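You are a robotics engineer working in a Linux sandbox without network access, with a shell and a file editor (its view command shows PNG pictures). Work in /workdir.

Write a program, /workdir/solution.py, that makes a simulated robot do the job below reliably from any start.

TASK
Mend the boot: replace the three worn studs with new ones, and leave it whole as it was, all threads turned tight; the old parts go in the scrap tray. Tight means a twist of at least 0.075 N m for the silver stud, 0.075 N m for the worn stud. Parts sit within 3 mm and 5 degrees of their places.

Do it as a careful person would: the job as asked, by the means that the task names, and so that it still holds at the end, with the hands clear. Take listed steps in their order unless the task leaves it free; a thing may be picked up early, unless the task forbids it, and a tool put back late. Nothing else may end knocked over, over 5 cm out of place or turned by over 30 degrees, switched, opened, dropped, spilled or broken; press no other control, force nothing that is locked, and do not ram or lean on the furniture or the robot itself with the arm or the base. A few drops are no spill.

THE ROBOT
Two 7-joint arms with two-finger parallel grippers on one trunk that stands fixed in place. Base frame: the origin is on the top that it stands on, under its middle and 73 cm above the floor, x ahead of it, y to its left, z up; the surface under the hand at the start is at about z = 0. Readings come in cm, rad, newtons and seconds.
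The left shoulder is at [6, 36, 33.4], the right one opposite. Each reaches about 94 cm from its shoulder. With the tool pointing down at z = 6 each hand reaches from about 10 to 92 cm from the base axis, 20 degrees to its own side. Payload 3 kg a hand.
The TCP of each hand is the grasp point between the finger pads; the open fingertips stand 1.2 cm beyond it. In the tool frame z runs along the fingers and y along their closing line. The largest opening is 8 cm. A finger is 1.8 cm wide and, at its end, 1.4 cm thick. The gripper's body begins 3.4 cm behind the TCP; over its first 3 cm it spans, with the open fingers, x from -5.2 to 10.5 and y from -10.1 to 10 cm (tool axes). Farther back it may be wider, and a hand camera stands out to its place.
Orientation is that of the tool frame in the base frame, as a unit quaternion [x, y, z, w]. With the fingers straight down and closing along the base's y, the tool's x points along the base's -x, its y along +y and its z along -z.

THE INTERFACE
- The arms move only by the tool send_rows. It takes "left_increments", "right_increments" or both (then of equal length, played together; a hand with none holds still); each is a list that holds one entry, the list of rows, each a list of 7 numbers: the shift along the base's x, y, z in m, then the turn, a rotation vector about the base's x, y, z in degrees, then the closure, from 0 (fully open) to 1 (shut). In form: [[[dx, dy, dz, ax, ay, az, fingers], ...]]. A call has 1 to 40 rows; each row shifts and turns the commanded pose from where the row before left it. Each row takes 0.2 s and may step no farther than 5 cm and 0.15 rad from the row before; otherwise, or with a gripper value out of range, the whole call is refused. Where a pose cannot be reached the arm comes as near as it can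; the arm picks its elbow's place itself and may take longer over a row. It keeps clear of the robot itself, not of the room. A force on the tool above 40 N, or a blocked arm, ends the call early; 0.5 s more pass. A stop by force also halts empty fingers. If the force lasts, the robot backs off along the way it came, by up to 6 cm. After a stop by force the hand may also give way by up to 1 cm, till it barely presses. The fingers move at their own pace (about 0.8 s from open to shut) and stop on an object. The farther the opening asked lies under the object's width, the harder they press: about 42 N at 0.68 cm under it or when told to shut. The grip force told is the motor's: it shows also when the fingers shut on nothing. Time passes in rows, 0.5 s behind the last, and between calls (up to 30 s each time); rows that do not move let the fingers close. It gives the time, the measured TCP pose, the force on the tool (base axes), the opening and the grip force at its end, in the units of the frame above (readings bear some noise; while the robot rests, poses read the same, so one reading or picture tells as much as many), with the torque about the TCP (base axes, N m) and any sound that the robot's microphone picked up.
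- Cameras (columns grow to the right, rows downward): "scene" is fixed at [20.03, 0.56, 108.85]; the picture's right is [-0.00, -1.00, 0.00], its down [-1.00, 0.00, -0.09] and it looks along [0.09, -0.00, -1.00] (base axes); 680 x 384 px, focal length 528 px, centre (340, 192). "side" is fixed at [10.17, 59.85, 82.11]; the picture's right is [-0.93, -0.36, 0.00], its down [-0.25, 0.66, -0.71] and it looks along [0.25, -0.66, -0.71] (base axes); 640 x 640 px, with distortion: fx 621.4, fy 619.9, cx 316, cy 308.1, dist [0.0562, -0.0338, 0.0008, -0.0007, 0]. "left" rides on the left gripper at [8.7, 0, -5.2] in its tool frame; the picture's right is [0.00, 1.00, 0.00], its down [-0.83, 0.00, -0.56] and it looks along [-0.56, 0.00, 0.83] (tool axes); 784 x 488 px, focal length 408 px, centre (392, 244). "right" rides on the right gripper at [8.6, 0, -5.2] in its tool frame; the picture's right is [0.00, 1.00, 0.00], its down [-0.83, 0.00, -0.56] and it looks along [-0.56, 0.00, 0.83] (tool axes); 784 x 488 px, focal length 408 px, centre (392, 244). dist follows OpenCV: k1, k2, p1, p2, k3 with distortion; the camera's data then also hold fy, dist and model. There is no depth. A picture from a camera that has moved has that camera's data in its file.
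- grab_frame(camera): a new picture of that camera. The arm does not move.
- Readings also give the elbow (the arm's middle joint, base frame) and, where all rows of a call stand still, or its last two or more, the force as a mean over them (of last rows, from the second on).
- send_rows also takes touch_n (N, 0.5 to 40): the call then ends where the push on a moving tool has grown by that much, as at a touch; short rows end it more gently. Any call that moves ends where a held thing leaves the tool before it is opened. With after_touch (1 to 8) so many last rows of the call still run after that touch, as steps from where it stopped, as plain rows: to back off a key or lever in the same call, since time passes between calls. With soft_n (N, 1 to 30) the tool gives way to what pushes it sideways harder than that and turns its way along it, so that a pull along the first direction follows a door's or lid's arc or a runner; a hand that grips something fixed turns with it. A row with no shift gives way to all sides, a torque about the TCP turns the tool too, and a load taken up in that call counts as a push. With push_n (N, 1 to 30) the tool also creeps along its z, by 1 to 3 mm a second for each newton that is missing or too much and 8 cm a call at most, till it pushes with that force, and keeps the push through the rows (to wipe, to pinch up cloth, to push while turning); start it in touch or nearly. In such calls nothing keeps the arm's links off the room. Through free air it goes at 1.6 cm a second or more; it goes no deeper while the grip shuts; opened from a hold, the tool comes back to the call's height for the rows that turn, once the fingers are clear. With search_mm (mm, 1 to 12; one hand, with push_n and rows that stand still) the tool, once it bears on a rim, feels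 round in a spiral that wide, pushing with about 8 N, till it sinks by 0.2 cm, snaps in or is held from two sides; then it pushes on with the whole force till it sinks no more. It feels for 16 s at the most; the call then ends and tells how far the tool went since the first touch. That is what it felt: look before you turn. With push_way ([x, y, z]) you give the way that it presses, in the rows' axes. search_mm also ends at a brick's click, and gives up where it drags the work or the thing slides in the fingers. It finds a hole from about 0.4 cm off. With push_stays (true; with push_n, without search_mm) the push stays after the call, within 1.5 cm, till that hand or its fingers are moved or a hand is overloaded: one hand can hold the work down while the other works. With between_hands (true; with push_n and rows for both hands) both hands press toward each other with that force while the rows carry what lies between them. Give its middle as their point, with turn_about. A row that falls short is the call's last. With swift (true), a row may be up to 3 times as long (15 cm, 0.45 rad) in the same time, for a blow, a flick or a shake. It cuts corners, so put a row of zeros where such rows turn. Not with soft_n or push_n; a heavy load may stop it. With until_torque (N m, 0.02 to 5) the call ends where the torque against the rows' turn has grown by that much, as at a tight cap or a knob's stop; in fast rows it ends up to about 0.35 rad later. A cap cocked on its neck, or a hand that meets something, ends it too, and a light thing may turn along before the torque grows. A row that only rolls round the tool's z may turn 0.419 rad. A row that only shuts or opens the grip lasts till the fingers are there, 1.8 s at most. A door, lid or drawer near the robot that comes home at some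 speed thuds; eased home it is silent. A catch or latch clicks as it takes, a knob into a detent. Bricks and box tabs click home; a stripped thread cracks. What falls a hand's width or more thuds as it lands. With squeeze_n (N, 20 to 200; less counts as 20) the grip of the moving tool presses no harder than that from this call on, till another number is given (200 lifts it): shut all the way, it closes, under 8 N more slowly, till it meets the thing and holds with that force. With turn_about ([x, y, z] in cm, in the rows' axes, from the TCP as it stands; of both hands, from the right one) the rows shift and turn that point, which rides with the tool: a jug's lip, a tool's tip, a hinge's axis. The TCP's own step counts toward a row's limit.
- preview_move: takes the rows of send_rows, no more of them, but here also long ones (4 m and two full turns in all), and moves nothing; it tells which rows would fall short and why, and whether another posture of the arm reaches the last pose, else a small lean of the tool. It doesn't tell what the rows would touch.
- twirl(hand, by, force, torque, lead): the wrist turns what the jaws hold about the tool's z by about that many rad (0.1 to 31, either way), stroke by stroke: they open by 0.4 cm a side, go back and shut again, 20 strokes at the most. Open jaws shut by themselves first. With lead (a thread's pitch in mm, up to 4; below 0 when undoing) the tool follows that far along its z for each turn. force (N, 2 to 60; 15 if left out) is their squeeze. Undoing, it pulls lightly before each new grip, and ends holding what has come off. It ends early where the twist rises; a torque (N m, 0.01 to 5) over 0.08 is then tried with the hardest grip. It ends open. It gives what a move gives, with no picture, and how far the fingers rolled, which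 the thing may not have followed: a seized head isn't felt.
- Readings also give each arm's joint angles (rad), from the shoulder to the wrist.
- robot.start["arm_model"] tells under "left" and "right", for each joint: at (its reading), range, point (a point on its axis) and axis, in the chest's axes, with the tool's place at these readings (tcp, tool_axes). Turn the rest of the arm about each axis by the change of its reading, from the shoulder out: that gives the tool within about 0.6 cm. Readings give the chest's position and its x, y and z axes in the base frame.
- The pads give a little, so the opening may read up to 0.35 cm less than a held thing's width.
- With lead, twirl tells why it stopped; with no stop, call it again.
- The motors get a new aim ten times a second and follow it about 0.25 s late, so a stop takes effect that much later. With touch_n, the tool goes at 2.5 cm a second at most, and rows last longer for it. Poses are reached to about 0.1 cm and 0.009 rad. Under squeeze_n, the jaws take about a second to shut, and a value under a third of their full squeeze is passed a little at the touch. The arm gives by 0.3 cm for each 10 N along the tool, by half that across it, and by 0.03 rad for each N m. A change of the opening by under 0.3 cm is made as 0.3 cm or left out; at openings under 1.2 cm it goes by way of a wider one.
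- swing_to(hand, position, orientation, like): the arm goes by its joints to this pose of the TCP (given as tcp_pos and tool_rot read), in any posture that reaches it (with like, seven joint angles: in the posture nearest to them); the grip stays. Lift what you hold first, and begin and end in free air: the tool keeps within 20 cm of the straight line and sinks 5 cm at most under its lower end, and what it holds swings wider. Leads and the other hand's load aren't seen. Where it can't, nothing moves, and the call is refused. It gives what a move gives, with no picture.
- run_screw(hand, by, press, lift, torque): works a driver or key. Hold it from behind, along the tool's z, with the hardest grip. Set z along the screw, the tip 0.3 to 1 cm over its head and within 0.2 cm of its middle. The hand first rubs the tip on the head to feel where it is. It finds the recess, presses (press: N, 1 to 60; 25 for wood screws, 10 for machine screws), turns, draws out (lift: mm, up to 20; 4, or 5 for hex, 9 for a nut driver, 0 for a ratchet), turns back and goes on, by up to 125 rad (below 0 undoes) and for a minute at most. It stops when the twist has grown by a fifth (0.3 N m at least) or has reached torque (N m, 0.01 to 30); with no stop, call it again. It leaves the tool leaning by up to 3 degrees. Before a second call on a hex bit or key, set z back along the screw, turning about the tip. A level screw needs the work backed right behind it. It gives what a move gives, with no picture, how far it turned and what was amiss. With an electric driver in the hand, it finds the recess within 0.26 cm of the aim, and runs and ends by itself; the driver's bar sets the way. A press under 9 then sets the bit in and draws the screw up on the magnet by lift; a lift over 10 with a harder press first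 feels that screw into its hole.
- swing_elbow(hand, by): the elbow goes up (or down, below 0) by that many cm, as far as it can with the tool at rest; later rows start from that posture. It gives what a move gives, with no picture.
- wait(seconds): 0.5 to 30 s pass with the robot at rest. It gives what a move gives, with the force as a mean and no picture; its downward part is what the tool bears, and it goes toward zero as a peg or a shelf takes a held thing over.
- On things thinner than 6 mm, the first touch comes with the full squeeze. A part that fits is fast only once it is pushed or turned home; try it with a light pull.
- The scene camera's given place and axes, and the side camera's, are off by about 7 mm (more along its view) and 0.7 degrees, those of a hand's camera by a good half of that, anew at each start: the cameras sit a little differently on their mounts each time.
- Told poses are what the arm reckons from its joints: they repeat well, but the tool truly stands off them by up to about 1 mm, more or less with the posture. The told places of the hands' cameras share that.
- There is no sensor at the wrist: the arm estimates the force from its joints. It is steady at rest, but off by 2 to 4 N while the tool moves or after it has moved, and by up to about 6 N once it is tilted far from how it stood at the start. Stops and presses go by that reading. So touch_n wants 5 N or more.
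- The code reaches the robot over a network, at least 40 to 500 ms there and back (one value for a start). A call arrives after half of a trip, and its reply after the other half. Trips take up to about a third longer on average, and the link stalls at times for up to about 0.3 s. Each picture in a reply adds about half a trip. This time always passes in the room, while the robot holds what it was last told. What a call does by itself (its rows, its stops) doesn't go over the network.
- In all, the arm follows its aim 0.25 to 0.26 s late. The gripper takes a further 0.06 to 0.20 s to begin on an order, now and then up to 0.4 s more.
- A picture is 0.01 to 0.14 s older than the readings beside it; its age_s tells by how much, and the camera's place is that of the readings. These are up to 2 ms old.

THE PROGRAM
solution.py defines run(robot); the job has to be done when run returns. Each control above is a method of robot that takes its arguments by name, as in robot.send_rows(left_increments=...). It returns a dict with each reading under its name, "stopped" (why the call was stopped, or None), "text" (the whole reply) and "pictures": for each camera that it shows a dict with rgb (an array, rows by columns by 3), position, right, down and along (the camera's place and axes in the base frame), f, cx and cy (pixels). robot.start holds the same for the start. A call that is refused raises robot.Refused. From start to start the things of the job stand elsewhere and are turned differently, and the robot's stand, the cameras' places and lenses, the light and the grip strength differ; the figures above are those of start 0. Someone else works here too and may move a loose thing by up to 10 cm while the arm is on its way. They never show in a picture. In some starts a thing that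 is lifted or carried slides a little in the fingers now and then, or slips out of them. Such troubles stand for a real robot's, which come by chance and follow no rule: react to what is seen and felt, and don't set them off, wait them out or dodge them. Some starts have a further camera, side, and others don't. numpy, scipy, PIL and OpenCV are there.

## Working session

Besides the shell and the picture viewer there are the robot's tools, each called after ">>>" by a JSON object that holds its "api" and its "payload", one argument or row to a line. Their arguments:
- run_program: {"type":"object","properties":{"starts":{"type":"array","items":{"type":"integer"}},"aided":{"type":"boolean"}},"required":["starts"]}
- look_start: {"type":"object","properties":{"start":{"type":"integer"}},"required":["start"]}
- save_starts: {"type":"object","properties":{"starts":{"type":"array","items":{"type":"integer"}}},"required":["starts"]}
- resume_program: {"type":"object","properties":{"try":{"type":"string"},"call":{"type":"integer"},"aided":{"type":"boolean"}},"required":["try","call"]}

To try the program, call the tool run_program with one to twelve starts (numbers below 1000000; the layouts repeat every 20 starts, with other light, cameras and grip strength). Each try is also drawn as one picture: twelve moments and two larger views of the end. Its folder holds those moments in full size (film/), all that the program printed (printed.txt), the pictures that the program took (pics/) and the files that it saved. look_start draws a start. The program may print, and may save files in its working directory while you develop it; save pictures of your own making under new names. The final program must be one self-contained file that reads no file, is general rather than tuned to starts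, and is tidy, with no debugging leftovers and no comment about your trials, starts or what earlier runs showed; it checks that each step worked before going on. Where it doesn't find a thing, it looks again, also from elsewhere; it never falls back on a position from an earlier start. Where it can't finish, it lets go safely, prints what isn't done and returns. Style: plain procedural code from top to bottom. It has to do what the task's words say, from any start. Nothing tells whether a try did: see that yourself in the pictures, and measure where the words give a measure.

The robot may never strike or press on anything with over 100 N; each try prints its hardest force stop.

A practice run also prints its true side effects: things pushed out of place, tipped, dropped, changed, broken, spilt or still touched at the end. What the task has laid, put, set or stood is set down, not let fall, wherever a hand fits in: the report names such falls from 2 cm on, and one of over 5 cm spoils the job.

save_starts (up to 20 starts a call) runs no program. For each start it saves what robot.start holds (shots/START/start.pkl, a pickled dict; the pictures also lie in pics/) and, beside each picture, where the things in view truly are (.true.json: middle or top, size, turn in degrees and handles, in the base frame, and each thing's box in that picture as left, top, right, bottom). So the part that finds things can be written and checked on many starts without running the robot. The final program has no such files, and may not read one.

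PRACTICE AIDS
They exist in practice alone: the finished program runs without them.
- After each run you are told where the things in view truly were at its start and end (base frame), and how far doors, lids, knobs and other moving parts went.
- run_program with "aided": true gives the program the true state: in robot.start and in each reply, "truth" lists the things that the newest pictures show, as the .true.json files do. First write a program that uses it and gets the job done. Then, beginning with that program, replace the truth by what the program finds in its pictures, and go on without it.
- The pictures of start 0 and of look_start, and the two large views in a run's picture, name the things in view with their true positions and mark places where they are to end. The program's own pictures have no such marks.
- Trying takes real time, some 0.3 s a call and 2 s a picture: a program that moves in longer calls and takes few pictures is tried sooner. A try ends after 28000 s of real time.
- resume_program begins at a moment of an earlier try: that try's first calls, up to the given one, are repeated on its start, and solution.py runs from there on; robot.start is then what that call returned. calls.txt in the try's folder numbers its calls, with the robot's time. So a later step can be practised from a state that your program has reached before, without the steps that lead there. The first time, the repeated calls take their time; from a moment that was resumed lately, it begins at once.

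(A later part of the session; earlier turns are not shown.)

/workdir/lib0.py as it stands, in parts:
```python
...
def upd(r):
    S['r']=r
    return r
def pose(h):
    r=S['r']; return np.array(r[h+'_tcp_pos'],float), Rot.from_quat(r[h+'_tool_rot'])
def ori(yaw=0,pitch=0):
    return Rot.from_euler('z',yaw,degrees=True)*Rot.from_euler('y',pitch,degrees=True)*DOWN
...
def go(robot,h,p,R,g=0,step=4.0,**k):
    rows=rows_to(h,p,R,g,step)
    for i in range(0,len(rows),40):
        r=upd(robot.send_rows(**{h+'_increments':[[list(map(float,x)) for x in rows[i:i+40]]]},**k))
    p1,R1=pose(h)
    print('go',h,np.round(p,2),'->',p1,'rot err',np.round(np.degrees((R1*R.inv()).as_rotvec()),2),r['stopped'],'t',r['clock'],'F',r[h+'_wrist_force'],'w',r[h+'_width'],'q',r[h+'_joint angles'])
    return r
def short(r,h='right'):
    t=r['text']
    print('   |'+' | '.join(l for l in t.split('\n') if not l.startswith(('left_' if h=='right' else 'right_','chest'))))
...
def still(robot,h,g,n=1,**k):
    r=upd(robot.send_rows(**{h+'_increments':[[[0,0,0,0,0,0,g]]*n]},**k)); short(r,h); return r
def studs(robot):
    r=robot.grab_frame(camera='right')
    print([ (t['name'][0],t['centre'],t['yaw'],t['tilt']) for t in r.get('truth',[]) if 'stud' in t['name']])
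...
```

>>> {"api": "run_program", "payload": {
  "starts": [0],
  "aided": true
}}

```text
start 0: the program ran to its end; ended at 139 s after 20 calls; force stops 0; side effects: none; picture: runs/003_start0/film.png
truly, at the start (base frame, cm): silver stud middle [32.3, 9.3, 17.3], turned -90.0 degrees; silver stud middle [27.0, -24.0, 3.0], turned -90.0 degrees; silver stud middle [33.0, -24.0, 3.0], turned -90.0 degrees; silver stud middle [37.5, -3.3, 17.3], turned -90.0 degrees; silver stud middle [32.3, -9.1, 17.3], turned -90.0 degrees; silver stud middle [39.0, -24.0, 3.0], turned -90.0 degrees; worn stud middle [36.6, 9.3, 17.0], turned -90.0 degrees; worn stud middle [31.6, -3.3, 17.0], turned -90.0 degrees; worn stud middle [37.4, -9.1, 17.0], turned -90.0 degrees; scrap tray top [32.0, 24.5, 1.6], turned -90.0 degrees; mounted football boot middle [34.5, -0.4, 9.0], turned -90.0 degrees; football boot leaflet middle [62.1, -0.3, 13.3], turned -90.0 degrees
truly, at the end (base frame, cm): silver stud middle [32.3, 9.3, 17.3], turned -90.0 degrees; silver stud middle [27.0, -24.0, 3.0], turned -90.0 degrees; silver stud middle [33.0, -24.0, 3.0], turned -90.0 degrees; silver stud middle [37.5, -3.3, 17.3], turned -90.0 degrees; silver stud middle [32.3, -9.1, 17.3], turned -90.0 degrees; worn stud middle [36.6, 9.3, 17.4], turned -91.0 degrees; worn stud middle [31.6, -3.3, 17.0], turned -90.0 degrees; worn stud middle [37.4, -9.1, 17.0], turned -90.0 degrees; scrap tray top [32.0, 24.5, 1.6], turned -90.0 degrees; mounted football boot middle [34.5, -0.4, 9.0], turned -90.0 degrees; red work board middle [35.0, -0.5, 1.2], turned -90.0 degrees; scrap tray middle [32.0, 24.5, 2.5], turned -90.0 degrees; football boot leaflet middle [62.1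, -0.3, 13.3], turned -90.0 degrees
h: 2.52 | right_finger_force: 0.2 | right_joint angles: [0.052, 0.353, 0.939, 2.203, -0.428, 0.775, -1.866] | right_elbow: [21.1, -28.51, 61.4] | fingers rolled: -6.283 | strokes: 4
[('s', [32.3, 9.3, 17.3], -90.0, 0), ('s', [27.0, -24.0, 3.0], -90.0, 0), ('s', [33.0, -24.0, 3.0], -90.0, 0), ('s', [37.5, -3.3, 17.3], -90.0, 0), ('s', [32.3, -9.1, 17.3], -90.0, 0), ('s', [39.0, -24.0, 3.0], -90.0, 0), ('w', [36.6, 9.3, 17.2], -90.0, 0), ('w', [31.6, -3.3, 17.0], -90.0, 0), ('w', [37.4, -9.1, 17.0], -90.0, 0)]
   |clock: 103.6 | right_tcp_pos: [36.6, 9.35, 18.4] | right_tool_rot: [1.0, 0.0, 0.004, 0.003] | right_wrist_force: [0.0, -0.4, 0.1] | right_mean force: [-0.25, -0.32, 0.26] | right_wrist_torque: [0.08, 0.18, -0.12] | right_width: 2.52 | right_finger_force: 0.1 | right_joint angles: [0.084, 0.332, 0.906, 2.208, -0.394, 0.766, -1.888] | right_elbow: [20.5, -28.29, 61.6] | fingers rolled: -6.283 | strokes: 4
[('s', [32.3, 9.3, 17.3], -90.0, 0), ('s', [27.0, -24.0, 3.0], -90.0, 0), ('s', [33.0, -24.0, 3.0], -90.0, 0), ('s', [37.5, -3.3, 17.3], -90.0, 0), ('s', [32.3, -9.1, 17.3], -90.0, 0), ('s', [39.0, -24.0, 3.0], -90.0, 0), ('w', [36.6, 9.3, 17.3], -90.0, 0), ('w', [31.6, -3.3, 17.0], -90.0, 0), ('w', [37.4, -9.1, 17.0], -90.0, 0)]
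   |clock: 137.0 | right_tcp_pos: [36.62, 9.32, 18.46] | right_tool_rot: [1.0, -0.002, 0.004, 0.003] | right_wrist_force: [-0.9, 0.4, -0.5] | right_mean force: [-0.81, 0.48, -0.42] | right_wrist_torque: [0.06, -0.18, 0.06] | right_width: 2.52 | right_finger_force: 0.2 | right_joint angles: [0.112, 0.318, 0.876, 2.208, -0.372, 0.761, -1.901] | right_elbow: [20.1, -28.01, 61.82] | fingers rolled: -6.283 | strokes: 4
[('s', [32.3, 9.3, 17.3], -90.0, 0), ('s', [27.0, -24.0, 3.0], -90.0, 0), ('s', [33.0, -24.0, 3.0], -90.0, 0), ('s', [37.5, -3.3, 17.3], -90.0, 0), ('s', [32.3, -9.1, 17.3], -90.0, 0), ('s', [39.0, -24.0, 3.0], -90.0, 0), ('w', [36.6, 9.3, 17.4], -91.0, 0), ('w', [31.6, -3.3, 17.0], -90.0, 0), ('w', [37.4, -9.1, 17.0], -90.0, 0)]
go right [36.62  9.32 21.46] -> [36.61  9.34 21.45] rot err [0. 0. 0.] None t 138.5 F [-0.8, 0.3, -0.6] w 3.0 q [0.07, 0.25, 0.927, 2.196, -0.29, 0.817, -1.955]
[('s', [32.3, 9.3, 17.3], -90.0, 0), ('s', [27.0, -24.0, 3.0], -90.0, 0), ('s', [33.0, -24.0, 3.0], -90.0, 0), ('s', [37.5, -3.3, 17.3], -90.0, 0), ('s', [32.3, -9.1, 17.3], -90.0, 0), ('s', [39.0, -24.0, 3.0], -90.0, 0), ('w', [36.6, 9.3, 17.4], -91.0, 0), ('w', [31.6, -3.3, 17.0], -90.0, 0), ('w', [37.4, -9.1, 17.0], -90.0, 0)]
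```

```bash
cd /workdir; cat > show.sh <<'EOF'
#!/bin/bash
# compact print of a run
sed -E 's/right_joint angles: \[([^]]*)\]/q[\1]/; s/right_elbow: \[[^]]*\] \|?//; s/right_//g' $1/printed.txt
EOF
chmod +x show.sh; ./show.sh runs/003_start0 | grep -v "^\[(" ; ls runs/003_start0/pics | grep png
```

```text
go left [35 50 42] -> [34.94 50.03 42.  ] rot err [-0.23 -0.23  0.  ] None t 2.3 F [-0.4, -2.0, -1.1] w 7.99 q [-0.059, -0.806, -0.295, 2.522, -0.209, 1.405, -0.232]
go right [36.65  9.3  40.  ] -> [36.56  9.31 40.05] rot err [-0.23  0.    0.  ] None t 5.1 F [-0.4, -0.1, 0.0] w 7.99 q [0.365, -0.052, 0.6, 1.941, 0.028, 1.246, 0.956]
go right [36.65  9.3  21.  ] -> [36.71  9.35 20.98] rot err [ 0.   -0.11  0.  ] None t 6.8 F [-0.5, 0.7, 0.5] w 3.03 q [0.4, 0.19, 0.583, 2.204, -0.15, 0.782, 1.08]
go right [36.65  9.3  18.1 ] -> [36.6   9.28 18.08] rot err [0.23 0.11 0.  ] None t 7.8 F [-0.3, -0.2, 0.4] w 3.03 q [0.414, 0.246, 0.564, 2.224, -0.195, 0.716, 1.112]
go right [36.65  9.3  18.1 ] -> [36.72  9.27 18.12] rot err [0.34 0.11 0.  ] None t 8.8 F [-0.6, 0.2, 0.3] w 3.03 q [0.412, 0.248, 0.564, 2.222, -0.194, 0.716, 1.108]
go right [36.65  9.3  18.1 ] -> [36.63  9.27 18.11] rot err [-0.23  0.11  0.  ] None t 9.7 F [-0.5, 0.0, 1.4] w 3.03 q [0.417, 0.25, 0.562, 2.218, -0.199, 0.726, 1.117]
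   |clock: 11.7 | tcp_pos: [36.64, 9.31, 18.13] | tool_rot: [0.0, 1.0, -0.002, -0.001] | wrist_force: [-0.4, 0.0, 1.0] | mean force: [-0.5, 0.34, 1.0] | wrist_torque: [-0.08, -0.02, 0.07] | width: 1.52 | finger_force: 20.1 | q[0.417, 0.25, 0.562, 2.217, -0.201, 0.728, 1.119] |  right joints allow a turn about the tool's z of: [1.047, -5.236]
   |clock: 36.2 | tcp_pos: [36.62, 9.35, 18.19] | tool_rot: [1.0, -0.004, 0.003, 0.003] | wrist_force: [-0.7, 0.1, -0.1] | mean force: [-0.6, 0.11, -0.1] | wrist_torque: [0.11, 0.02, -0.21] | width: 2.52 | finger_force: 0.0 | q[0.003, 0.379, 0.988, 2.203, -0.464, 0.782, -1.836] |  fingers rolled: -6.283 | strokes: 3
   |clock: 69.6 | tcp_pos: [36.66, 9.32, 18.3] | tool_rot: [1.0, 0.0, 0.004, 0.004] | wrist_force: [-0.6, -0.2, 0.0] | mean force: [-0.69, -0.4, 0.05] | wrist_torque: [-0.09, 0.1, 0.01] | width: 2.52 | finger_force: 0.2 | q[0.052, 0.353, 0.939, 2.203, -0.428, 0.775, -1.866] |  fingers rolled: -6.283 | strokes: 4
   |clock: 103.6 | tcp_pos: [36.6, 9.35, 18.4] | tool_rot: [1.0, 0.0, 0.004, 0.003] | wrist_force: [0.0, -0.4, 0.1] | mean force: [-0.25, -0.32, 0.26] | wrist_torque: [0.08, 0.18, -0.12] | width: 2.52 | finger_force: 0.1 | q[0.084, 0.332, 0.906, 2.208, -0.394, 0.766, -1.888] |  fingers rolled: -6.283 | strokes: 4
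   |clock: 137.0 | tcp_pos: [36.62, 9.32, 18.46] | tool_rot: [1.0, -0.002, 0.004, 0.003] | wrist_force: [-0.9, 0.4, -0.5] | mean force: [-0.81, 0.48, -0.42] | wrist_torque: [0.06, -0.18, 0.06] | width: 2.52 | finger_force: 0.2 | q[0.112, 0.318, 0.876, 2.208, -0.372, 0.761, -1.901] |  fingers rolled: -6.283 | strokes: 4
go right [36.62  9.32 21.46] -> [36.61  9.34 21.45] rot err [0. 0. 0.] None t 138.5 F [-0.8, 0.3, -0.6] w 3.0 q [0.07, 0.25, 0.927, 2.196, -0.29, 0.817, -1.955]
000_left.png
000_right.png
000_scene.png
000_side.png
005_right.png
009_right.png
012_right.png
015_right.png
018_right.png
021_right.png
024_right.png
026_right.png
```

```bash
cd /workdir; cat runs/003_start0/calls.txt; cat lib0.py > solution.py; cat >> solution.py <<'EOF'
def run(robot):
    upd(robot.start)
    g=1-3.0/8
    r=upd(robot.twirl(hand='right',by=-25,force=20,lead=-1.0)); short(r)
    studs(robot)
    r=upd(robot.wait(seconds=0.5)); short(r)
    p,R=pose('right')
    go(robot,'right',p+[0,0,3],R,1)
    studs(robot)
    go(robot,'right',p+[0,0,3],ori(90),1)
    studs(robot)
    go(robot,'right',p+[0,0,3],ori(0),1)
    studs(robot)
    go(robot,'right',p+[4,0,3],ori(0),1)
    studs(robot)
    go(robot,'right',[32,24.5,24],ori(0),1)
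    go(robot,'right',[32,24.5,6],ori(0),1)
    studs(robot)
    r=upd(robot.send_rows(right_increments=[[[0,0,-0.005,0,0,0,1]]*8],touch_n=5)); short(r)
    studs(robot)
    r=still(robot,'right',g)
    p,R=pose('right')
    go(robot,'right',p+[0,0,5],R,g)
    studs(robot)
    go(robot,'right',[32,24.5,26],ori(0),g)
    go(robot,'right',[36.65,9.3,26],ori(0),g)
    studs(robot)
    go(robot,'right',[39.65,9.3,21],ori(0),g)
    studs(robot)
EOF
```

```text
1 2.3 s send_rows
2 5.1 s send_rows
3 6.8 s send_rows
4 6.9 s grab_frame
5 7.8 s send_rows
6 8.8 s send_rows
7 9.7 s send_rows
8 9.8 s grab_frame
9 11.7 s send_rows
10 11.9 s grab_frame
11 36.2 s twirl
12 36.3 s grab_frame
13 69.6 s twirl
14 70.0 s grab_frame
15 103.6 s twirl
16 103.7 s grab_frame
17 137.0 s twirl
18 137.1 s grab_frame
19 138.5 s send_rows
20 138.7 s grab_frame
```

View /workdir/runs/003_start0/pics/012_right.png

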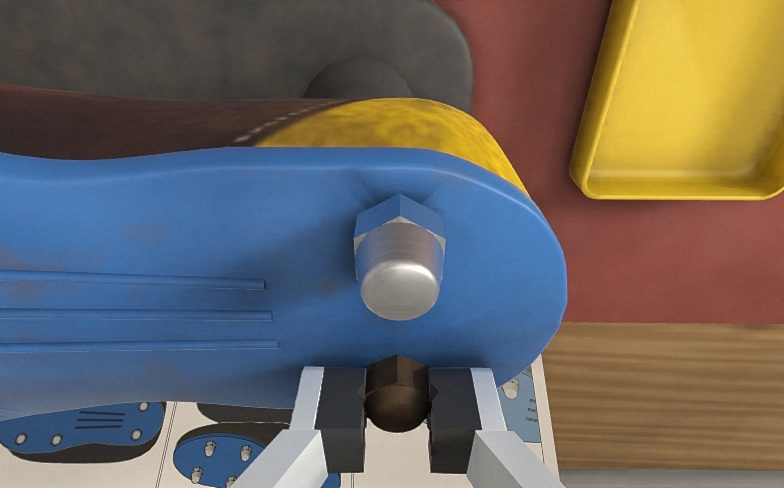

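>>> {"api": "resume_program", "payload": {
  "try": "003_start0",
  "call": 17,
  "aided": true
}}

```text
start 0: the program ran to its end; ended at 200 s after 24 calls; force stops 0; side effects: none; picture: runs/004_start0/film.png
truly, at the start (base frame, cm): silver stud middle [32.3, 9.3, 17.3], turned -90.0 degrees; silver stud middle [27.0, -24.0, 3.0], turned -90.0 degrees; silver stud middle [33.0, -24.0, 3.0], turned -90.0 degrees; silver stud middle [37.5, -3.3, 17.3], turned -90.0 degrees; silver stud middle [32.3, -9.1, 17.3], turned -90.0 degrees; silver stud middle [39.0, -24.0, 3.0], turned -90.0 degrees; worn stud middle [36.6, 9.3, 17.0], turned -90.0 degrees; worn stud middle [31.6, -3.3, 17.0], turned -90.0 degrees; worn stud middle [37.4, -9.1, 17.0], turned -90.0 degrees; scrap tray top [32.0, 24.5, 1.6], turned -90.0 degrees; mounted football boot middle [34.5, -0.4, 9.0], turned -90.0 degrees; football boot leaflet middle [62.1, -0.3, 13.3], turned -90.0 degrees
truly, at the end (base frame, cm): silver stud middle [32.3, 9.3, 17.3], turned -90.0 degrees; silver stud middle [27.0, -24.0, 3.0], turned -90.0 degrees; silver stud middle [33.0, -24.0, 3.0], turned -90.0 degrees; silver stud middle [37.5, -3.3, 17.3], turned -90.0 degrees; silver stud middle [32.3, -9.1, 17.3], turned -90.0 degrees; worn stud middle [36.2, 9.5, 17.6], turned -138.0 degrees; worn stud middle [31.6, -3.3, 17.0], turned -90.0 degrees; worn stud middle [37.4, -9.1, 17.0], turned -90.0 degrees; scrap tray top [32.0, 24.5, 1.6], turned -90.0 degrees; mounted football boot middle [34.5, -0.4, 9.0], turned -90.0 degrees; red work board middle [35.0, -0.5, 1.2], turned -90.0 degrees; scrap tray middle [32.0, 24.5, 2.5], turned -90.0 degrees; football boot leaflet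 middle [62.1, -0.3, 13.3], turned -90.0 degrees
as far along as the tool got
[('s', [32.3, 9.3, 17.3], -90.0, 0), ('s', [27.0, -24.0, 3.0], -90.0, 0), ('s', [33.0, -24.0, 3.0], -90.0, 0), ('s', [37.5, -3.3, 17.3], -90.0, 0), ('s', [32.3, -9.1, 17.3], -90.0, 0), ('s', [39.0, -24.0, 3.0], -90.0, 0), ('w', [36.1, 9.5, 17.6], -138.0, 2), ('w', [31.6, -3.3, 17.0], -90.0, 0), ('w', [37.4, -9.1, 17.0], -90.0, 0)]
   |clock: 195.7 | right_tcp_pos: [36.17, 9.47, 18.47] | right_tool_rot: [0.409, 0.912, 0.003, 0.006] | right_wrist_force: [-0.5, 0.3, 0.6] | right_mean force: [-0.81, 0.26, 1.05] | right_wrist_torque: [-0.08, -0.09, 0.13] | right_width: 3.0 | right_finger_force: 0.1 | right_joint angles: [-0.314, 1.599, 1.71, 2.115, -1.538, 1.707, -3.639] | right_elbow: [38.6, -37.99, 33.7] | right joints allow a turn about the tool's z of: [5.76, 0.0]
go right [36.17  9.47 23.47] -> [36.13  9.52 23.53] rot err [ 0.1  -0.05  0.41] None t 196.7 F [-0.1, 0.1, -0.4] w 3.0 q [-0.272, 1.635, 1.84, 2.08, -1.51, 1.838, -3.641]
[('s', [32.3, 9.3, 17.3], -90.0, 0), ('s', [27.0, -24.0, 3.0], -90.0, 0), ('s', [33.0, -24.0, 3.0], -90.0, 0), ('s', [37.5, -3.3, 17.3], -90.0, 0), ('s', [32.3, -9.1, 17.3], -90.0, 0), ('s', [39.0, -24.0, 3.0], -90.0, 0), ('w', [36.2, 9.5, 17.6], -138.0, 0), ('w', [31.6, -3.3, 17.0], -90.0, 0), ('w', [37.4, -9.1, 17.0], -90.0, 0)]
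go right [32.  24.5 26. ] -> [35.97  9.77 23.61] rot err [  0.47  -0.71 -47.39] None t 197.8 F [-0.3, -0.4, -0.6] w 3.0 q [-0.237, 1.723, 1.885, 2.075, -1.569, 1.92, -3.644]
go right [36.65  9.3  26.  ] -> [35.89  9.77 23.62] rot err [  0.35  -0.83 -47.28] None t 198.6 F [0.3, -0.3, -0.6] w 3.0 q [-0.236, 1.721, 1.883, 2.077, -1.569, 1.92, -3.643]
[('s', [32.3, 9.3, 17.3], -90.0, 0), ('s', [27.0, -24.0, 3.0], -90.0, 0), ('s', [33.0, -24.0, 3.0], -90.0, 0), ('s', [37.5, -3.3, 17.3], -90.0, 0), ('s', [32.3, -9.1, 17.3], -90.0, 0), ('s', [39.0, -24.0, 3.0], -90.0, 0), ('w', [36.2, 9.5, 17.6], -138.0, 0), ('w', [31.6, -3.3, 17.0], -90.0, 0), ('w', [37.4, -9.1, 17.0], -90.0, 0)]
go right [39.65  9.3  21.  ] -> [35.76  9.78 23.6 ] rot err [  0.35  -0.71 -47.28] None t 199.7 F [0.4, -0.8, -0.4] w 3.0 q [-0.236, 1.721, 1.883, 2.079, -1.567, 1.918, -3.641]
[('s', [32.3, 9.3, 17.3], -90.0, 0), ('s', [27.0, -24.0, 3.0], -90.0, 0), ('s', [33.0, -24.0, 3.0], -90.0, 0), ('s', [37.5, -3.3, 17.3], -90.0, 0), ('s', [32.3, -9.1, 17.3], -90.0, 0), ('s', [39.0, -24.0, 3.0], -90.0, 0), ('w', [36.2, 9.5, 17.6], -138.0, 0), ('w', [31.6, -3.3, 17.0], -90.0, 0), ('w', [37.4, -9.1, 17.0], -90.0, 0)]
```

```bash
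cd /workdir; ./show.sh runs/004_start0 | sed -E "s/^\[\(.*(\('w', \[3[56][^)]*\)).*/   \1/" ; ls runs/004_start0/pics | grep png
```

```text
   |clock: 183.3 | tcp_pos: [36.63, 9.29, 19.09] | tool_rot: [0.645, 0.764, 0.004, 0.003] | wrist_force: [0.6, 0.1, -0.4] | wrist_torque: [0.01, -0.12, -0.07] | width: 1.52 | finger_force: 20.4 | q[-0.15, 0.457, 1.157, 2.196, -0.588, 0.834, -3.499] |  fingers rolled: -11.17 | strokes: 5 | stopped: it has come off its thread and is still held
   ('w', [36.6, 9.3, 18.1], -170.0, 1)
   |clock: 184.7 | tcp_pos: [36.62, 9.29, 19.08] | tool_rot: [0.645, 0.764, 0.004, 0.003] | wrist_force: [0.3, -0.1, -0.3] | mean force: [0.35, -0.03, -0.25] | wrist_torque: [0.02, -0.14, -0.07] | width: 1.52 | finger_force: 20.2 | q[-0.15, 0.457, 1.157, 2.196, -0.588, 0.834, -3.499] | elbow: [23.9, -31.1, 60.29]
go right [36.62  9.29 22.08] -> [36.61  9.27 22.14] rot err [0. 0. 0.] None t 185.5 F [-0.6, -0.6, -1.6] w 1.52 q [-0.274, 0.476, 1.307, 2.175, -0.602, 0.922, -3.487]
   ('w', [36.6, 9.3, 21.1], -170.0, 1)
go right [36.62  9.29 22.08] -> [36.64  9.25 22.1 ] rot err [   1.15    0.1  -138.26] None t 187.6 F [-0.3, -0.1, 0.3] w 1.52 q [-0.272, 1.723, 1.848, 2.093, -1.581, 1.883, -3.646]
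   ('w', [36.6, 9.3, 21.1], -138.0, 2)
go right [36.62  9.29 22.08] -> [36.46  9.29 22.13] rot err [  0.71  -0.59 -48.26] None t 188.7 F [-0.6, 0.2, 0.5] w 1.52 q [-0.272, 1.721, 1.847, 2.094, -1.58, 1.881, -3.641]
   ('w', [36.4, 9.3, 21.1], -138.0, 2)
go right [40.62  9.29 22.08] -> [36.47  9.29 22.13] rot err [  0.59  -0.47 -48.31] None t 189.8 F [-0.6, 0.2, 0.7] w 1.52 q [-0.272, 1.721, 1.847, 2.094, -1.578, 1.881, -3.643]
   ('w', [36.4, 9.3, 21.1], -138.0, 2)
go right [32.  24.5 24. ] -> [36.23  9.39 22.12] rot err [  0.59  -0.47 -47.8 ] None t 190.8 F [0.1, 0.2, -0.3] w 1.52 q [-0.269, 1.719, 1.847, 2.096, -1.576, 1.88, -3.646]
go right [32.  24.5  6. ] -> [36.15  9.58 22.02] rot err [  0.59  -0.47 -47.8 ] None t 191.6 F [0.1, -0.1, 0.0] w 1.52 q [-0.265, 1.717, 1.843, 2.093, -1.578, 1.876, -3.643]
   ('w', [36.1, 9.6, 21.0], -138.0, 2)
   |clock: 194.2 | tcp_pos: [36.18, 9.48, 18.57] | tool_rot: [0.409, 0.912, 0.003, 0.006] | wrist_force: [-1.4, 0.2, 2.2] | wrist_torque: [-0.12, 0.01, 0.13] | width: 1.52 | finger_force: 20.3 | q[-0.312, 1.599, 1.712, 2.115, -1.536, 1.709, -3.639] |  right joints allow a turn about the tool's z of: [5.76, 0.0] | stopped in row 8 (right hand): the force on the tool changed by as much as was asked; the commanded pose now lies on the row's line, as far along as the tool got
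   ('w', [36.1, 9.5, 17.6], -138.0, 2)
   |clock: 195.7 | tcp_pos: [36.17, 9.47, 18.47] | tool_rot: [0.409, 0.912, 0.003, 0.006] | wrist_force: [-0.5, 0.3, 0.6] | mean force: [-0.81, 0.26, 1.05] | wrist_torque: [-0.08, -0.09, 0.13] | width: 3.0 | finger_force: 0.1 | q[-0.314, 1.599, 1.71, 2.115, -1.538, 1.707, -3.639] |  right joints allow a turn about the tool's z of: [5.76, 0.0]
go right [36.17  9.47 23.47] -> [36.13  9.52 23.53] rot err [ 0.1  -0.05  0.41] None t 196.7 F [-0.1, 0.1, -0.4] w 3.0 q [-0.272, 1.635, 1.84, 2.08, -1.51, 1.838, -3.641]
   ('w', [36.2, 9.5, 17.6], -138.0, 0)
go right [32.  24.5 26. ] -> [35.97  9.77 23.61] rot err [  0.47  -0.71 -47.39] None t 197.8 F [-0.3, -0.4, -0.6] w 3.0 q [-0.237, 1.723, 1.885, 2.075, -1.569, 1.92, -3.644]
go right [36.65  9.3  26.  ] -> [35.89  9.77 23.62] rot err [  0.35  -0.83 -47.28] None t 198.6 F [0.3, -0.3, -0.6] w 3.0 q [-0.236, 1.721, 1.883, 2.077, -1.569, 1.92, -3.643]
   ('w', [36.2, 9.5, 17.6], -138.0, 0)
go right [39.65  9.3  21.  ] -> [35.76  9.78 23.6 ] rot err [  0.35  -0.71 -47.28] None t 199.7 F [0.4, -0.8, -0.4] w 3.0 q [-0.236, 1.721, 1.883, 2.079, -1.567, 1.918, -3.641]
   ('w', [36.2, 9.5, 17.6], -138.0, 0)
027_right.png
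030_right.png
032_right.png
034_right.png
036_right.png
039_right.png
042_right.png
045_right.png
048_right.png
050_right.png
```

View /workdir/runs/004_start0/film.png

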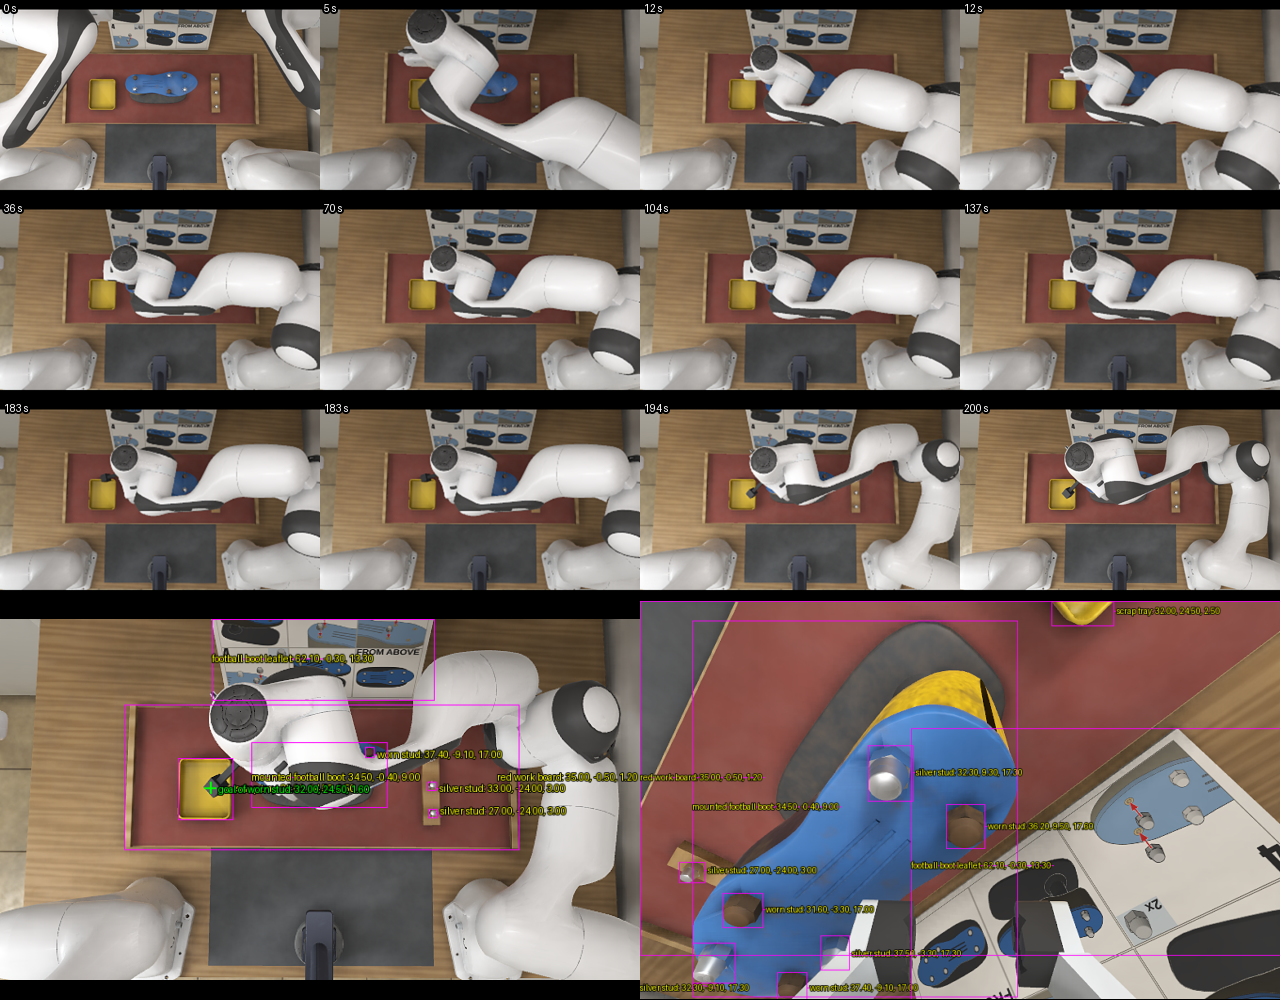

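View /workdir/runs/004_start0/pics/030_right.png

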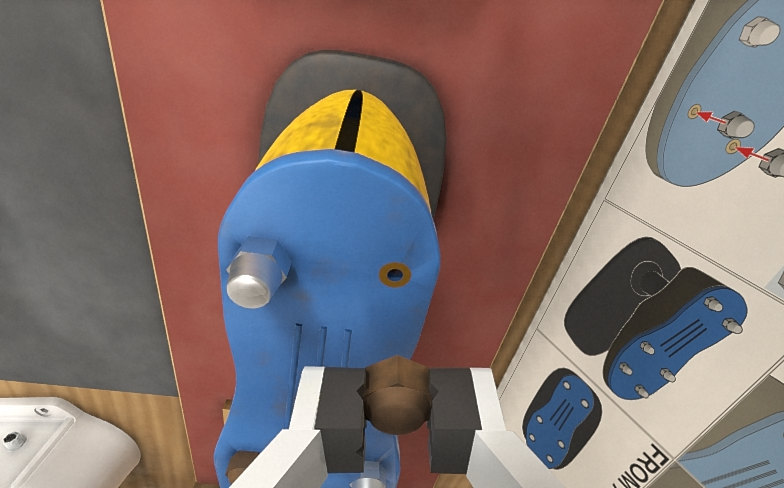

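```bash
cd /workdir; cat runs/004_start0/calls.txt | sed -n 15,22p; python3 - <<'EOF'
import json,glob,numpy as np
np.set_printoptions(suppress=True,precision=3)
from scipy.spatial.transform import Rotation as Rot
P=[[39.95,-9.97,42.02],[34.96,-5.03,40.07],[35.02,-.01,25.98],[37.47,-9.19,21.92],[37.35,-9.05,22.02],[37.39,-9.07,22.],[32.9,-23.98,25.99],[33.08,-24,8.04],[32.93,-24.02,27.94],[31.99,24.5,27.99],[32.03,24.53,9.99]]
E=[[-0.11,-0.17,-0.01],[.13,.04,.09],[-.11,.23,-.23],[.23,-.23,.34],[-.14,-.21,0],[-.21,-.14,-.41],[.23,.23,.46],[-.23,.23,-.23],[.23,-.46,-.11],[-.11,.34,.11],[-.11,0,.11]]
O=[(0,-15),(0,20),(0,0),(0,0),(60,0),(-60,0)]+[(0,0)]*5
from lib0 import ori
fs=sorted(glob.glob('runs/002_start0/pics/*_right.json'))[1:]
for f,p,e,o in zip(fs,P,E,O):
    c=json.load(open(f)); R=Rot.from_rotvec(np.radians(e))*ori(*o)
    C=np.array([c['right'],c['down'],c['along']]).T
    print(R.inv().apply(np.array(c['position'])-p), np.degrees(Rot.from_matrix(R.inv().as_matrix()@C).as_euler('xyz')), C.T@(p-np.array(c['position'])), np.degrees(Rot.from_matrix(ori(*o).inv().as_matrix()@C).as_euler('xyz')))
EOF
```

```text
15 103.6 s twirl
16 103.7 s grab_frame
17 137.0 s twirl
18 183.3 s twirl
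19 183.4 s grab_frame
20 184.7 s wait
21 185.5 s send_rows
22 185.7 s grab_frame
[ 8.587 -0.047 -5.281] [-34.177   0.202  89.898] [0.013 4.138 9.194] [-34.347   0.092  89.879]
[ 8.645 -0.012 -5.288] [-34.157  -0.016  89.883] [-0.004  4.185  9.23 ] [-34.117   0.075  89.754]
[ 8.521 -0.014 -5.216] [-34.265   0.062  90.007] [0.01  4.106 9.108] [-34.035  -0.049  90.237]
[ 8.659  0.033 -5.285] [-34.25   -0.047  89.967] [-0.033  4.183  9.242] [-34.48    0.182  89.627]
[ 8.638 -0.044 -5.277] [-34.278   0.039  89.925] [0.029 4.166 9.226] [-34.261  -0.212  89.925]
[ 8.617 -0.025 -5.308] [-34.046   0.052  89.774] [-0.013  4.168  9.222] [-34.297   0.068  90.184]
[ 8.591  0.07  -5.275] [-34.236  -0.056  90.139] [-0.044  4.135  9.195] [-34.007   0.175  89.679]
[ 8.621 -0.026 -5.265] [-34.228   0.178  89.911] [-0.004  4.167  9.203] [-33.998  -0.052  90.141]
[ 8.617  0.005 -5.329] [-34.214   0.034  89.953] [-0.015  4.13   9.252] [-34.674   0.264  90.062]
[ 8.622 -0.014 -5.279] [-34.205   0.184  89.962] [-0.009  4.162  9.212] [-33.865   0.074  89.852]
[ 8.61  -0.024 -5.28 ] [-34.186   0.07   89.95 ] [0.01  4.155 9.206] [-34.186  -0.04   89.84 ]
```

```bash
cd /workdir; cat > lib0.py <<'EOF'
import numpy as np, pickle
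from scipy.spatial.transform import Rotation as Rot
np.set_printoptions(suppress=True)
DOWN = Rot.from_quat([0,1,0,0])
S = {}
def upd(r):
    S['r']=r
    return r
def pose(h):
    r=S['r']; return np.array(r[h+'_tcp_pos'],float), Rot.from_quat(r[h+'_tool_rot'])
def ori(yaw=0,pitch=0):
    return Rot.from_euler('z',yaw,degrees=True)*Rot.from_euler('y',pitch,degrees=True)*DOWN
def yaw_of(R):
    y=R.as_matrix()[:,1]; return np.degrees(np.arctan2(-y[0],y[1]))
def unwind(robot,yaw,g):
    p,R=pose('right'); q=S['r']['right_joint angles'][6]
    d=np.radians(yaw-yaw_of(R))
    d=min((d+k*2*np.pi for k in (-1,0,1)),key=lambda d:abs(q-d+0.79))
    n=int(np.ceil(abs(d)/0.3))
    if n: upd(robot.send_rows(right_increments=[[[0,0,0,0,0,float(np.degrees(d/n)),g]]*n]))
def rows_to(h,p,R,g,step=4.0,astep=0.14):
    p0,R0=pose(h)
    d=np.array(p,float)-p0; w=(R*R0.inv()).as_rotvec()
    n=int(max(1,np.ceil(np.linalg.norm(d)/step),np.ceil(np.linalg.norm(w)/astep)))
    return [[*(d/n/100),*np.degrees(w/n),g] for _ in range(n)]
def go(robot,h,p,R,g=0,step=4.0,**k):
    rows=rows_to(h,p,R,g,step)
    for i in range(0,len(rows),40):
        r=upd(robot.send_rows(**{h+'_increments':[[list(map(float,x)) for x in rows[i:i+40]]]},**k))
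    p1,R1=pose(h)
    print('go',h,np.round(p,2),'->',p1,'rot err',np.round(np.degrees((R1*R.inv()).as_rotvec()),2),r['stopped'],'t',r['clock'],'F',r[h+'_wrist_force'],'w',r[h+'_width'],'q',r[h+'_joint angles'])
    return r
def short(r,h='right'):
    t=r['text']
    print('   |'+' | '.join(l for l in t.split('\n') if not l.startswith(('left_' if h=='right' else 'right_','chest'))))
def still(robot,h,g,n=1,**k):
    r=upd(robot.send_rows(**{h+'_increments':[[[0,0,0,0,0,0,g]]*n]},**k)); short(r,h); return r
def studs(robot):
    r=robot.grab_frame(camera='right')
    p,R=pose('right')
    print('   pic',r['pictures']['right']['position'],[ (t['name'][0],t['centre'],t['yaw'],t['tilt']) for t in r.get('truth',[]) if 'stud' in t['name'] and np.linalg.norm(np.array(t['centre'])-p)<4])
    return r
EOF
cat lib0.py > solution.py; cat >> solution.py <<'EOF'
def run(robot):
    upd(robot.start)
    g=1-3.0/8
    p,R=pose('right')
    go(robot,'right',p+[0,0,3],R,1)
    unwind(robot,0,1)
    go(robot,'right',p+[0,0,3],ori(0),1)
    studs(robot)
    for k in range(8):
        r=upd(robot.send_rows(right_increments=[[[0.0005*(k%4>0),0,0,0,0,0,1]]]))
        c=robot.grab_frame(camera='right')['pictures']['right']
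        print(r['right_tcp_pos'],r['right_tool_rot'],c['position'],c['right'],c['along'],r['right_joint angles'])
    go(robot,'right',[32,24.5,24],ori(0),1)
    go(robot,'right',[32,24.5,6],ori(0),1)
    studs(robot)
    r=upd(robot.send_rows(right_increments=[[[0,0,-0.005,0,0,0,1]]*8],touch_n=5)); short(r)
    studs(robot)
    r=still(robot,'right',g)
    p,R=pose('right')
    go(robot,'right',p+[0,0,5],R,g)
    studs(robot)
    go(robot,'right',[32,24.5,26],ori(0),g)
    go(robot,'right',[33,-24,26],ori(0),g)
    go(robot,'right',[33,-24,8],ori(0),g)
    studs(robot)
    go(robot,'right',[33,-24,3.8],ori(0),g,step=1)
    still(robot,'right',1,squeeze_n=20)
    studs(robot)
    go(robot,'right',[33,-24,8],ori(0),1)
    studs(robot)
    go(robot,'right',[33,-24,24],ori(0),1)
    go(robot,'right',[36.62,9.3,24],ori(0),1)
    go(robot,'right',[36.62,9.3,19.5],ori(0),1)
    studs(robot)
    r=upd(robot.send_rows(right_increments=[[[0,0,-0.001,0,0,0,1]]*15],touch_n=5)); short(r)
    studs(robot)
    r=upd(robot.twirl(hand='right',by=6.28,force=20,lead=1.0,torque=0.1)); short(r)
    studs(robot)
    for i in range(3):
        r=upd(robot.twirl(hand='right',by=31,force=20,lead=1.0,torque=0.1)); short(r)
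        studs(robot)
        if r['stopped']: break
    p,R=pose('right')
    go(robot,'right',p+[0,0,3],R,g)
    studs(robot)
EOF
```

```text
(no output)
```

>>> {"api": "resume_program", "payload": {
  "try": "004_start0",
  "call": 18,
  "aided": true
}}

```text
start 0: the program ran to its end; ended at 377 s after 51 calls; force stops 0; side effects: none; picture: runs/005_start0/film.png
truly, at the start (base frame, cm): silver stud middle [32.3, 9.3, 17.3], turned -90.0 degrees; silver stud middle [27.0, -24.0, 3.0], turned -90.0 degrees; silver stud middle [33.0, -24.0, 3.0], turned -90.0 degrees; silver stud middle [37.5, -3.3, 17.3], turned -90.0 degrees; silver stud middle [32.3, -9.1, 17.3], turned -90.0 degrees; silver stud middle [39.0, -24.0, 3.0], turned -90.0 degrees; worn stud middle [36.6, 9.3, 17.0], turned -90.0 degrees; worn stud middle [31.6, -3.3, 17.0], turned -90.0 degrees; worn stud middle [37.4, -9.1, 17.0], turned -90.0 degrees; scrap tray top [32.0, 24.5, 1.6], turned -90.0 degrees; mounted football boot middle [34.5, -0.4, 9.0], turned -90.0 degrees; football boot leaflet middle [62.1, -0.3, 13.3], turned -90.0 degrees
truly, at the end (base frame, cm): silver stud middle [32.3, 9.3, 17.3], turned -90.0 degrees; silver stud middle [27.0, -24.0, 3.0], turned -90.0 degrees; silver stud middle [36.6, 9.3, 17.3], turned 167.0 degrees; silver stud middle [37.5, -3.3, 17.3], turned -90.0 degrees; silver stud middle [32.3, -9.1, 17.3], turned -90.0 degrees; silver stud middle [39.0, -24.0, 3.0], turned -90.0 degrees; worn stud middle [32.0, 24.5, 2.5], turned -90.0 degrees; worn stud middle [31.6, -3.3, 17.0], turned -90.0 degrees; worn stud middle [37.4, -9.1, 17.0], turned -90.0 degrees; scrap tray top [32.0, 24.5, 1.6], turned -90.0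 degrees; mounted football boot middle [34.5, -0.4, 9.0], turned -90.0 degrees; red work board middle [35.0, -0.5, 1.2], turned -90.0 degrees; scrap tray middle [32.0, 24.5, 2.5], turned -90.0 degrees; football boot leaflet middle [62.1, -0.3, 13.3], turned -90.0 degrees
2, 0.4, 0.4] w 1.52 q [-1.03, -0.456, 1.974, 2.19, 0.567, 0.846, 0.585]
   pic [27.93  9.24 24.69] [('s', [36.6, 9.2, 18.7], -90.0, 0)]
   |clock: 226.4 | right_tcp_pos: [36.58, 9.32, 18.66] | right_tool_rot: [0.0, 1.0, -0.002, 0.0] | right_wrist_force: [-0.4, 0.5, 0.5] | right_wrist_torque: [-0.13, -0.15, 0.0] | right_width: 1.52 | right_finger_force: 20.2 | right_joint angles: [-1.049, -0.473, 1.998, 2.189, 0.588, 0.838, 0.572] | right_elbow: [3.8, -17.1, 60.0] | right joints allow a turn about the tool's z of: [1.745, -4.538] | stopped in row 10 (right hand): the force on the tool changed by as much as was asked; the commanded pose now lies on the row's line, as far along as the tool got
   pic [27.97  9.34 23.9 ] [('s', [36.6, 9.3, 17.9], -90.0, 0)]
   |clock: 253.7 | right_tcp_pos: [36.61, 9.31, 18.61] | right_tool_rot: [0.001, 1.0, -0.002, -0.002] | right_wrist_force: [-1.0, -0.7, 0.2] | right_mean force: [-1.02, -0.52, 0.17] | right_wrist_torque: [0.09, -0.11, -0.02] | right_width: 2.48 | right_finger_force: 0.1 | right_joint angles: [-0.932, -0.67, 1.841, 2.162, 0.819, 0.963, 0.429] | right_elbow: [-0.41, -14.11, 56.8] | fingers rolled: 6.283 | strokes: 3
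   pic [28.01  9.34 23.88] [('s', [36.6, 9.3, 17.8], -89.0, 0)]
   |clock: 318.1 | right_tcp_pos: [36.6, 9.32, 18.32] | right_tool_rot: [0.65, 0.76, -0.001, -0.001] | right_wrist_force: [-0.5, -0.2, -0.1] | right_mean force: [-0.46, -0.15, -0.17] | right_wrist_torque: [-0.11, 0.03, -0.12] | right_width: 2.48 | right_finger_force: 0.0 | right_joint angles: [-0.873, -0.899, 1.726, 2.14, 1.035, 1.119, 1.724] | right_elbow: [-4.22, -11.18, 52.09] | fingers rolled: 17.104 | strokes: 6
   pic [35.27 17.86 23.61] [('s', [36.6, 9.3, 17.5], 9.0, 0)]
   |clock: 375.4 | right_tcp_pos: [36.61, 9.31, 18.1] | right_tool_rot: [-0.625, 0.781, 0.0, -0.003] | right_wrist_force: [-0.7, -0.3, -0.3] | right_mean force: [-0.61, -0.41, -0.23] | right_wrist_torque: [-0.08, -0.17, -0.15] | right_width: 2.41 | right_finger_force: 0.1 | right_joint angles: [-1.18, -0.389, 2.14, 2.201, 0.469, 0.787, -0.7] | right_elbow: [6.3, -18.48, 60.9] | fingers rolled: 9.495 | strokes: 6 | stopped: the twist at the wrist rose to the torque asked for
   pic [34.75  0.88 23.43] [('s', [36.6, 9.3, 17.3], 167.0, 0)]
go right [36.61  9.31 21.1 ] -> [36.62  9.26 21.11] rot err [0. 0. 0.] None t 376.9 F [-1.8, 0.4, -1.0] w 3.0 q [-1.114, -0.326, 2.063, 2.19, 0.393, 0.838, -0.649]
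   pic [34.74  0.85 26.42] [('s', [36.6, 9.3, 17.3], 167.0, 0)]
```

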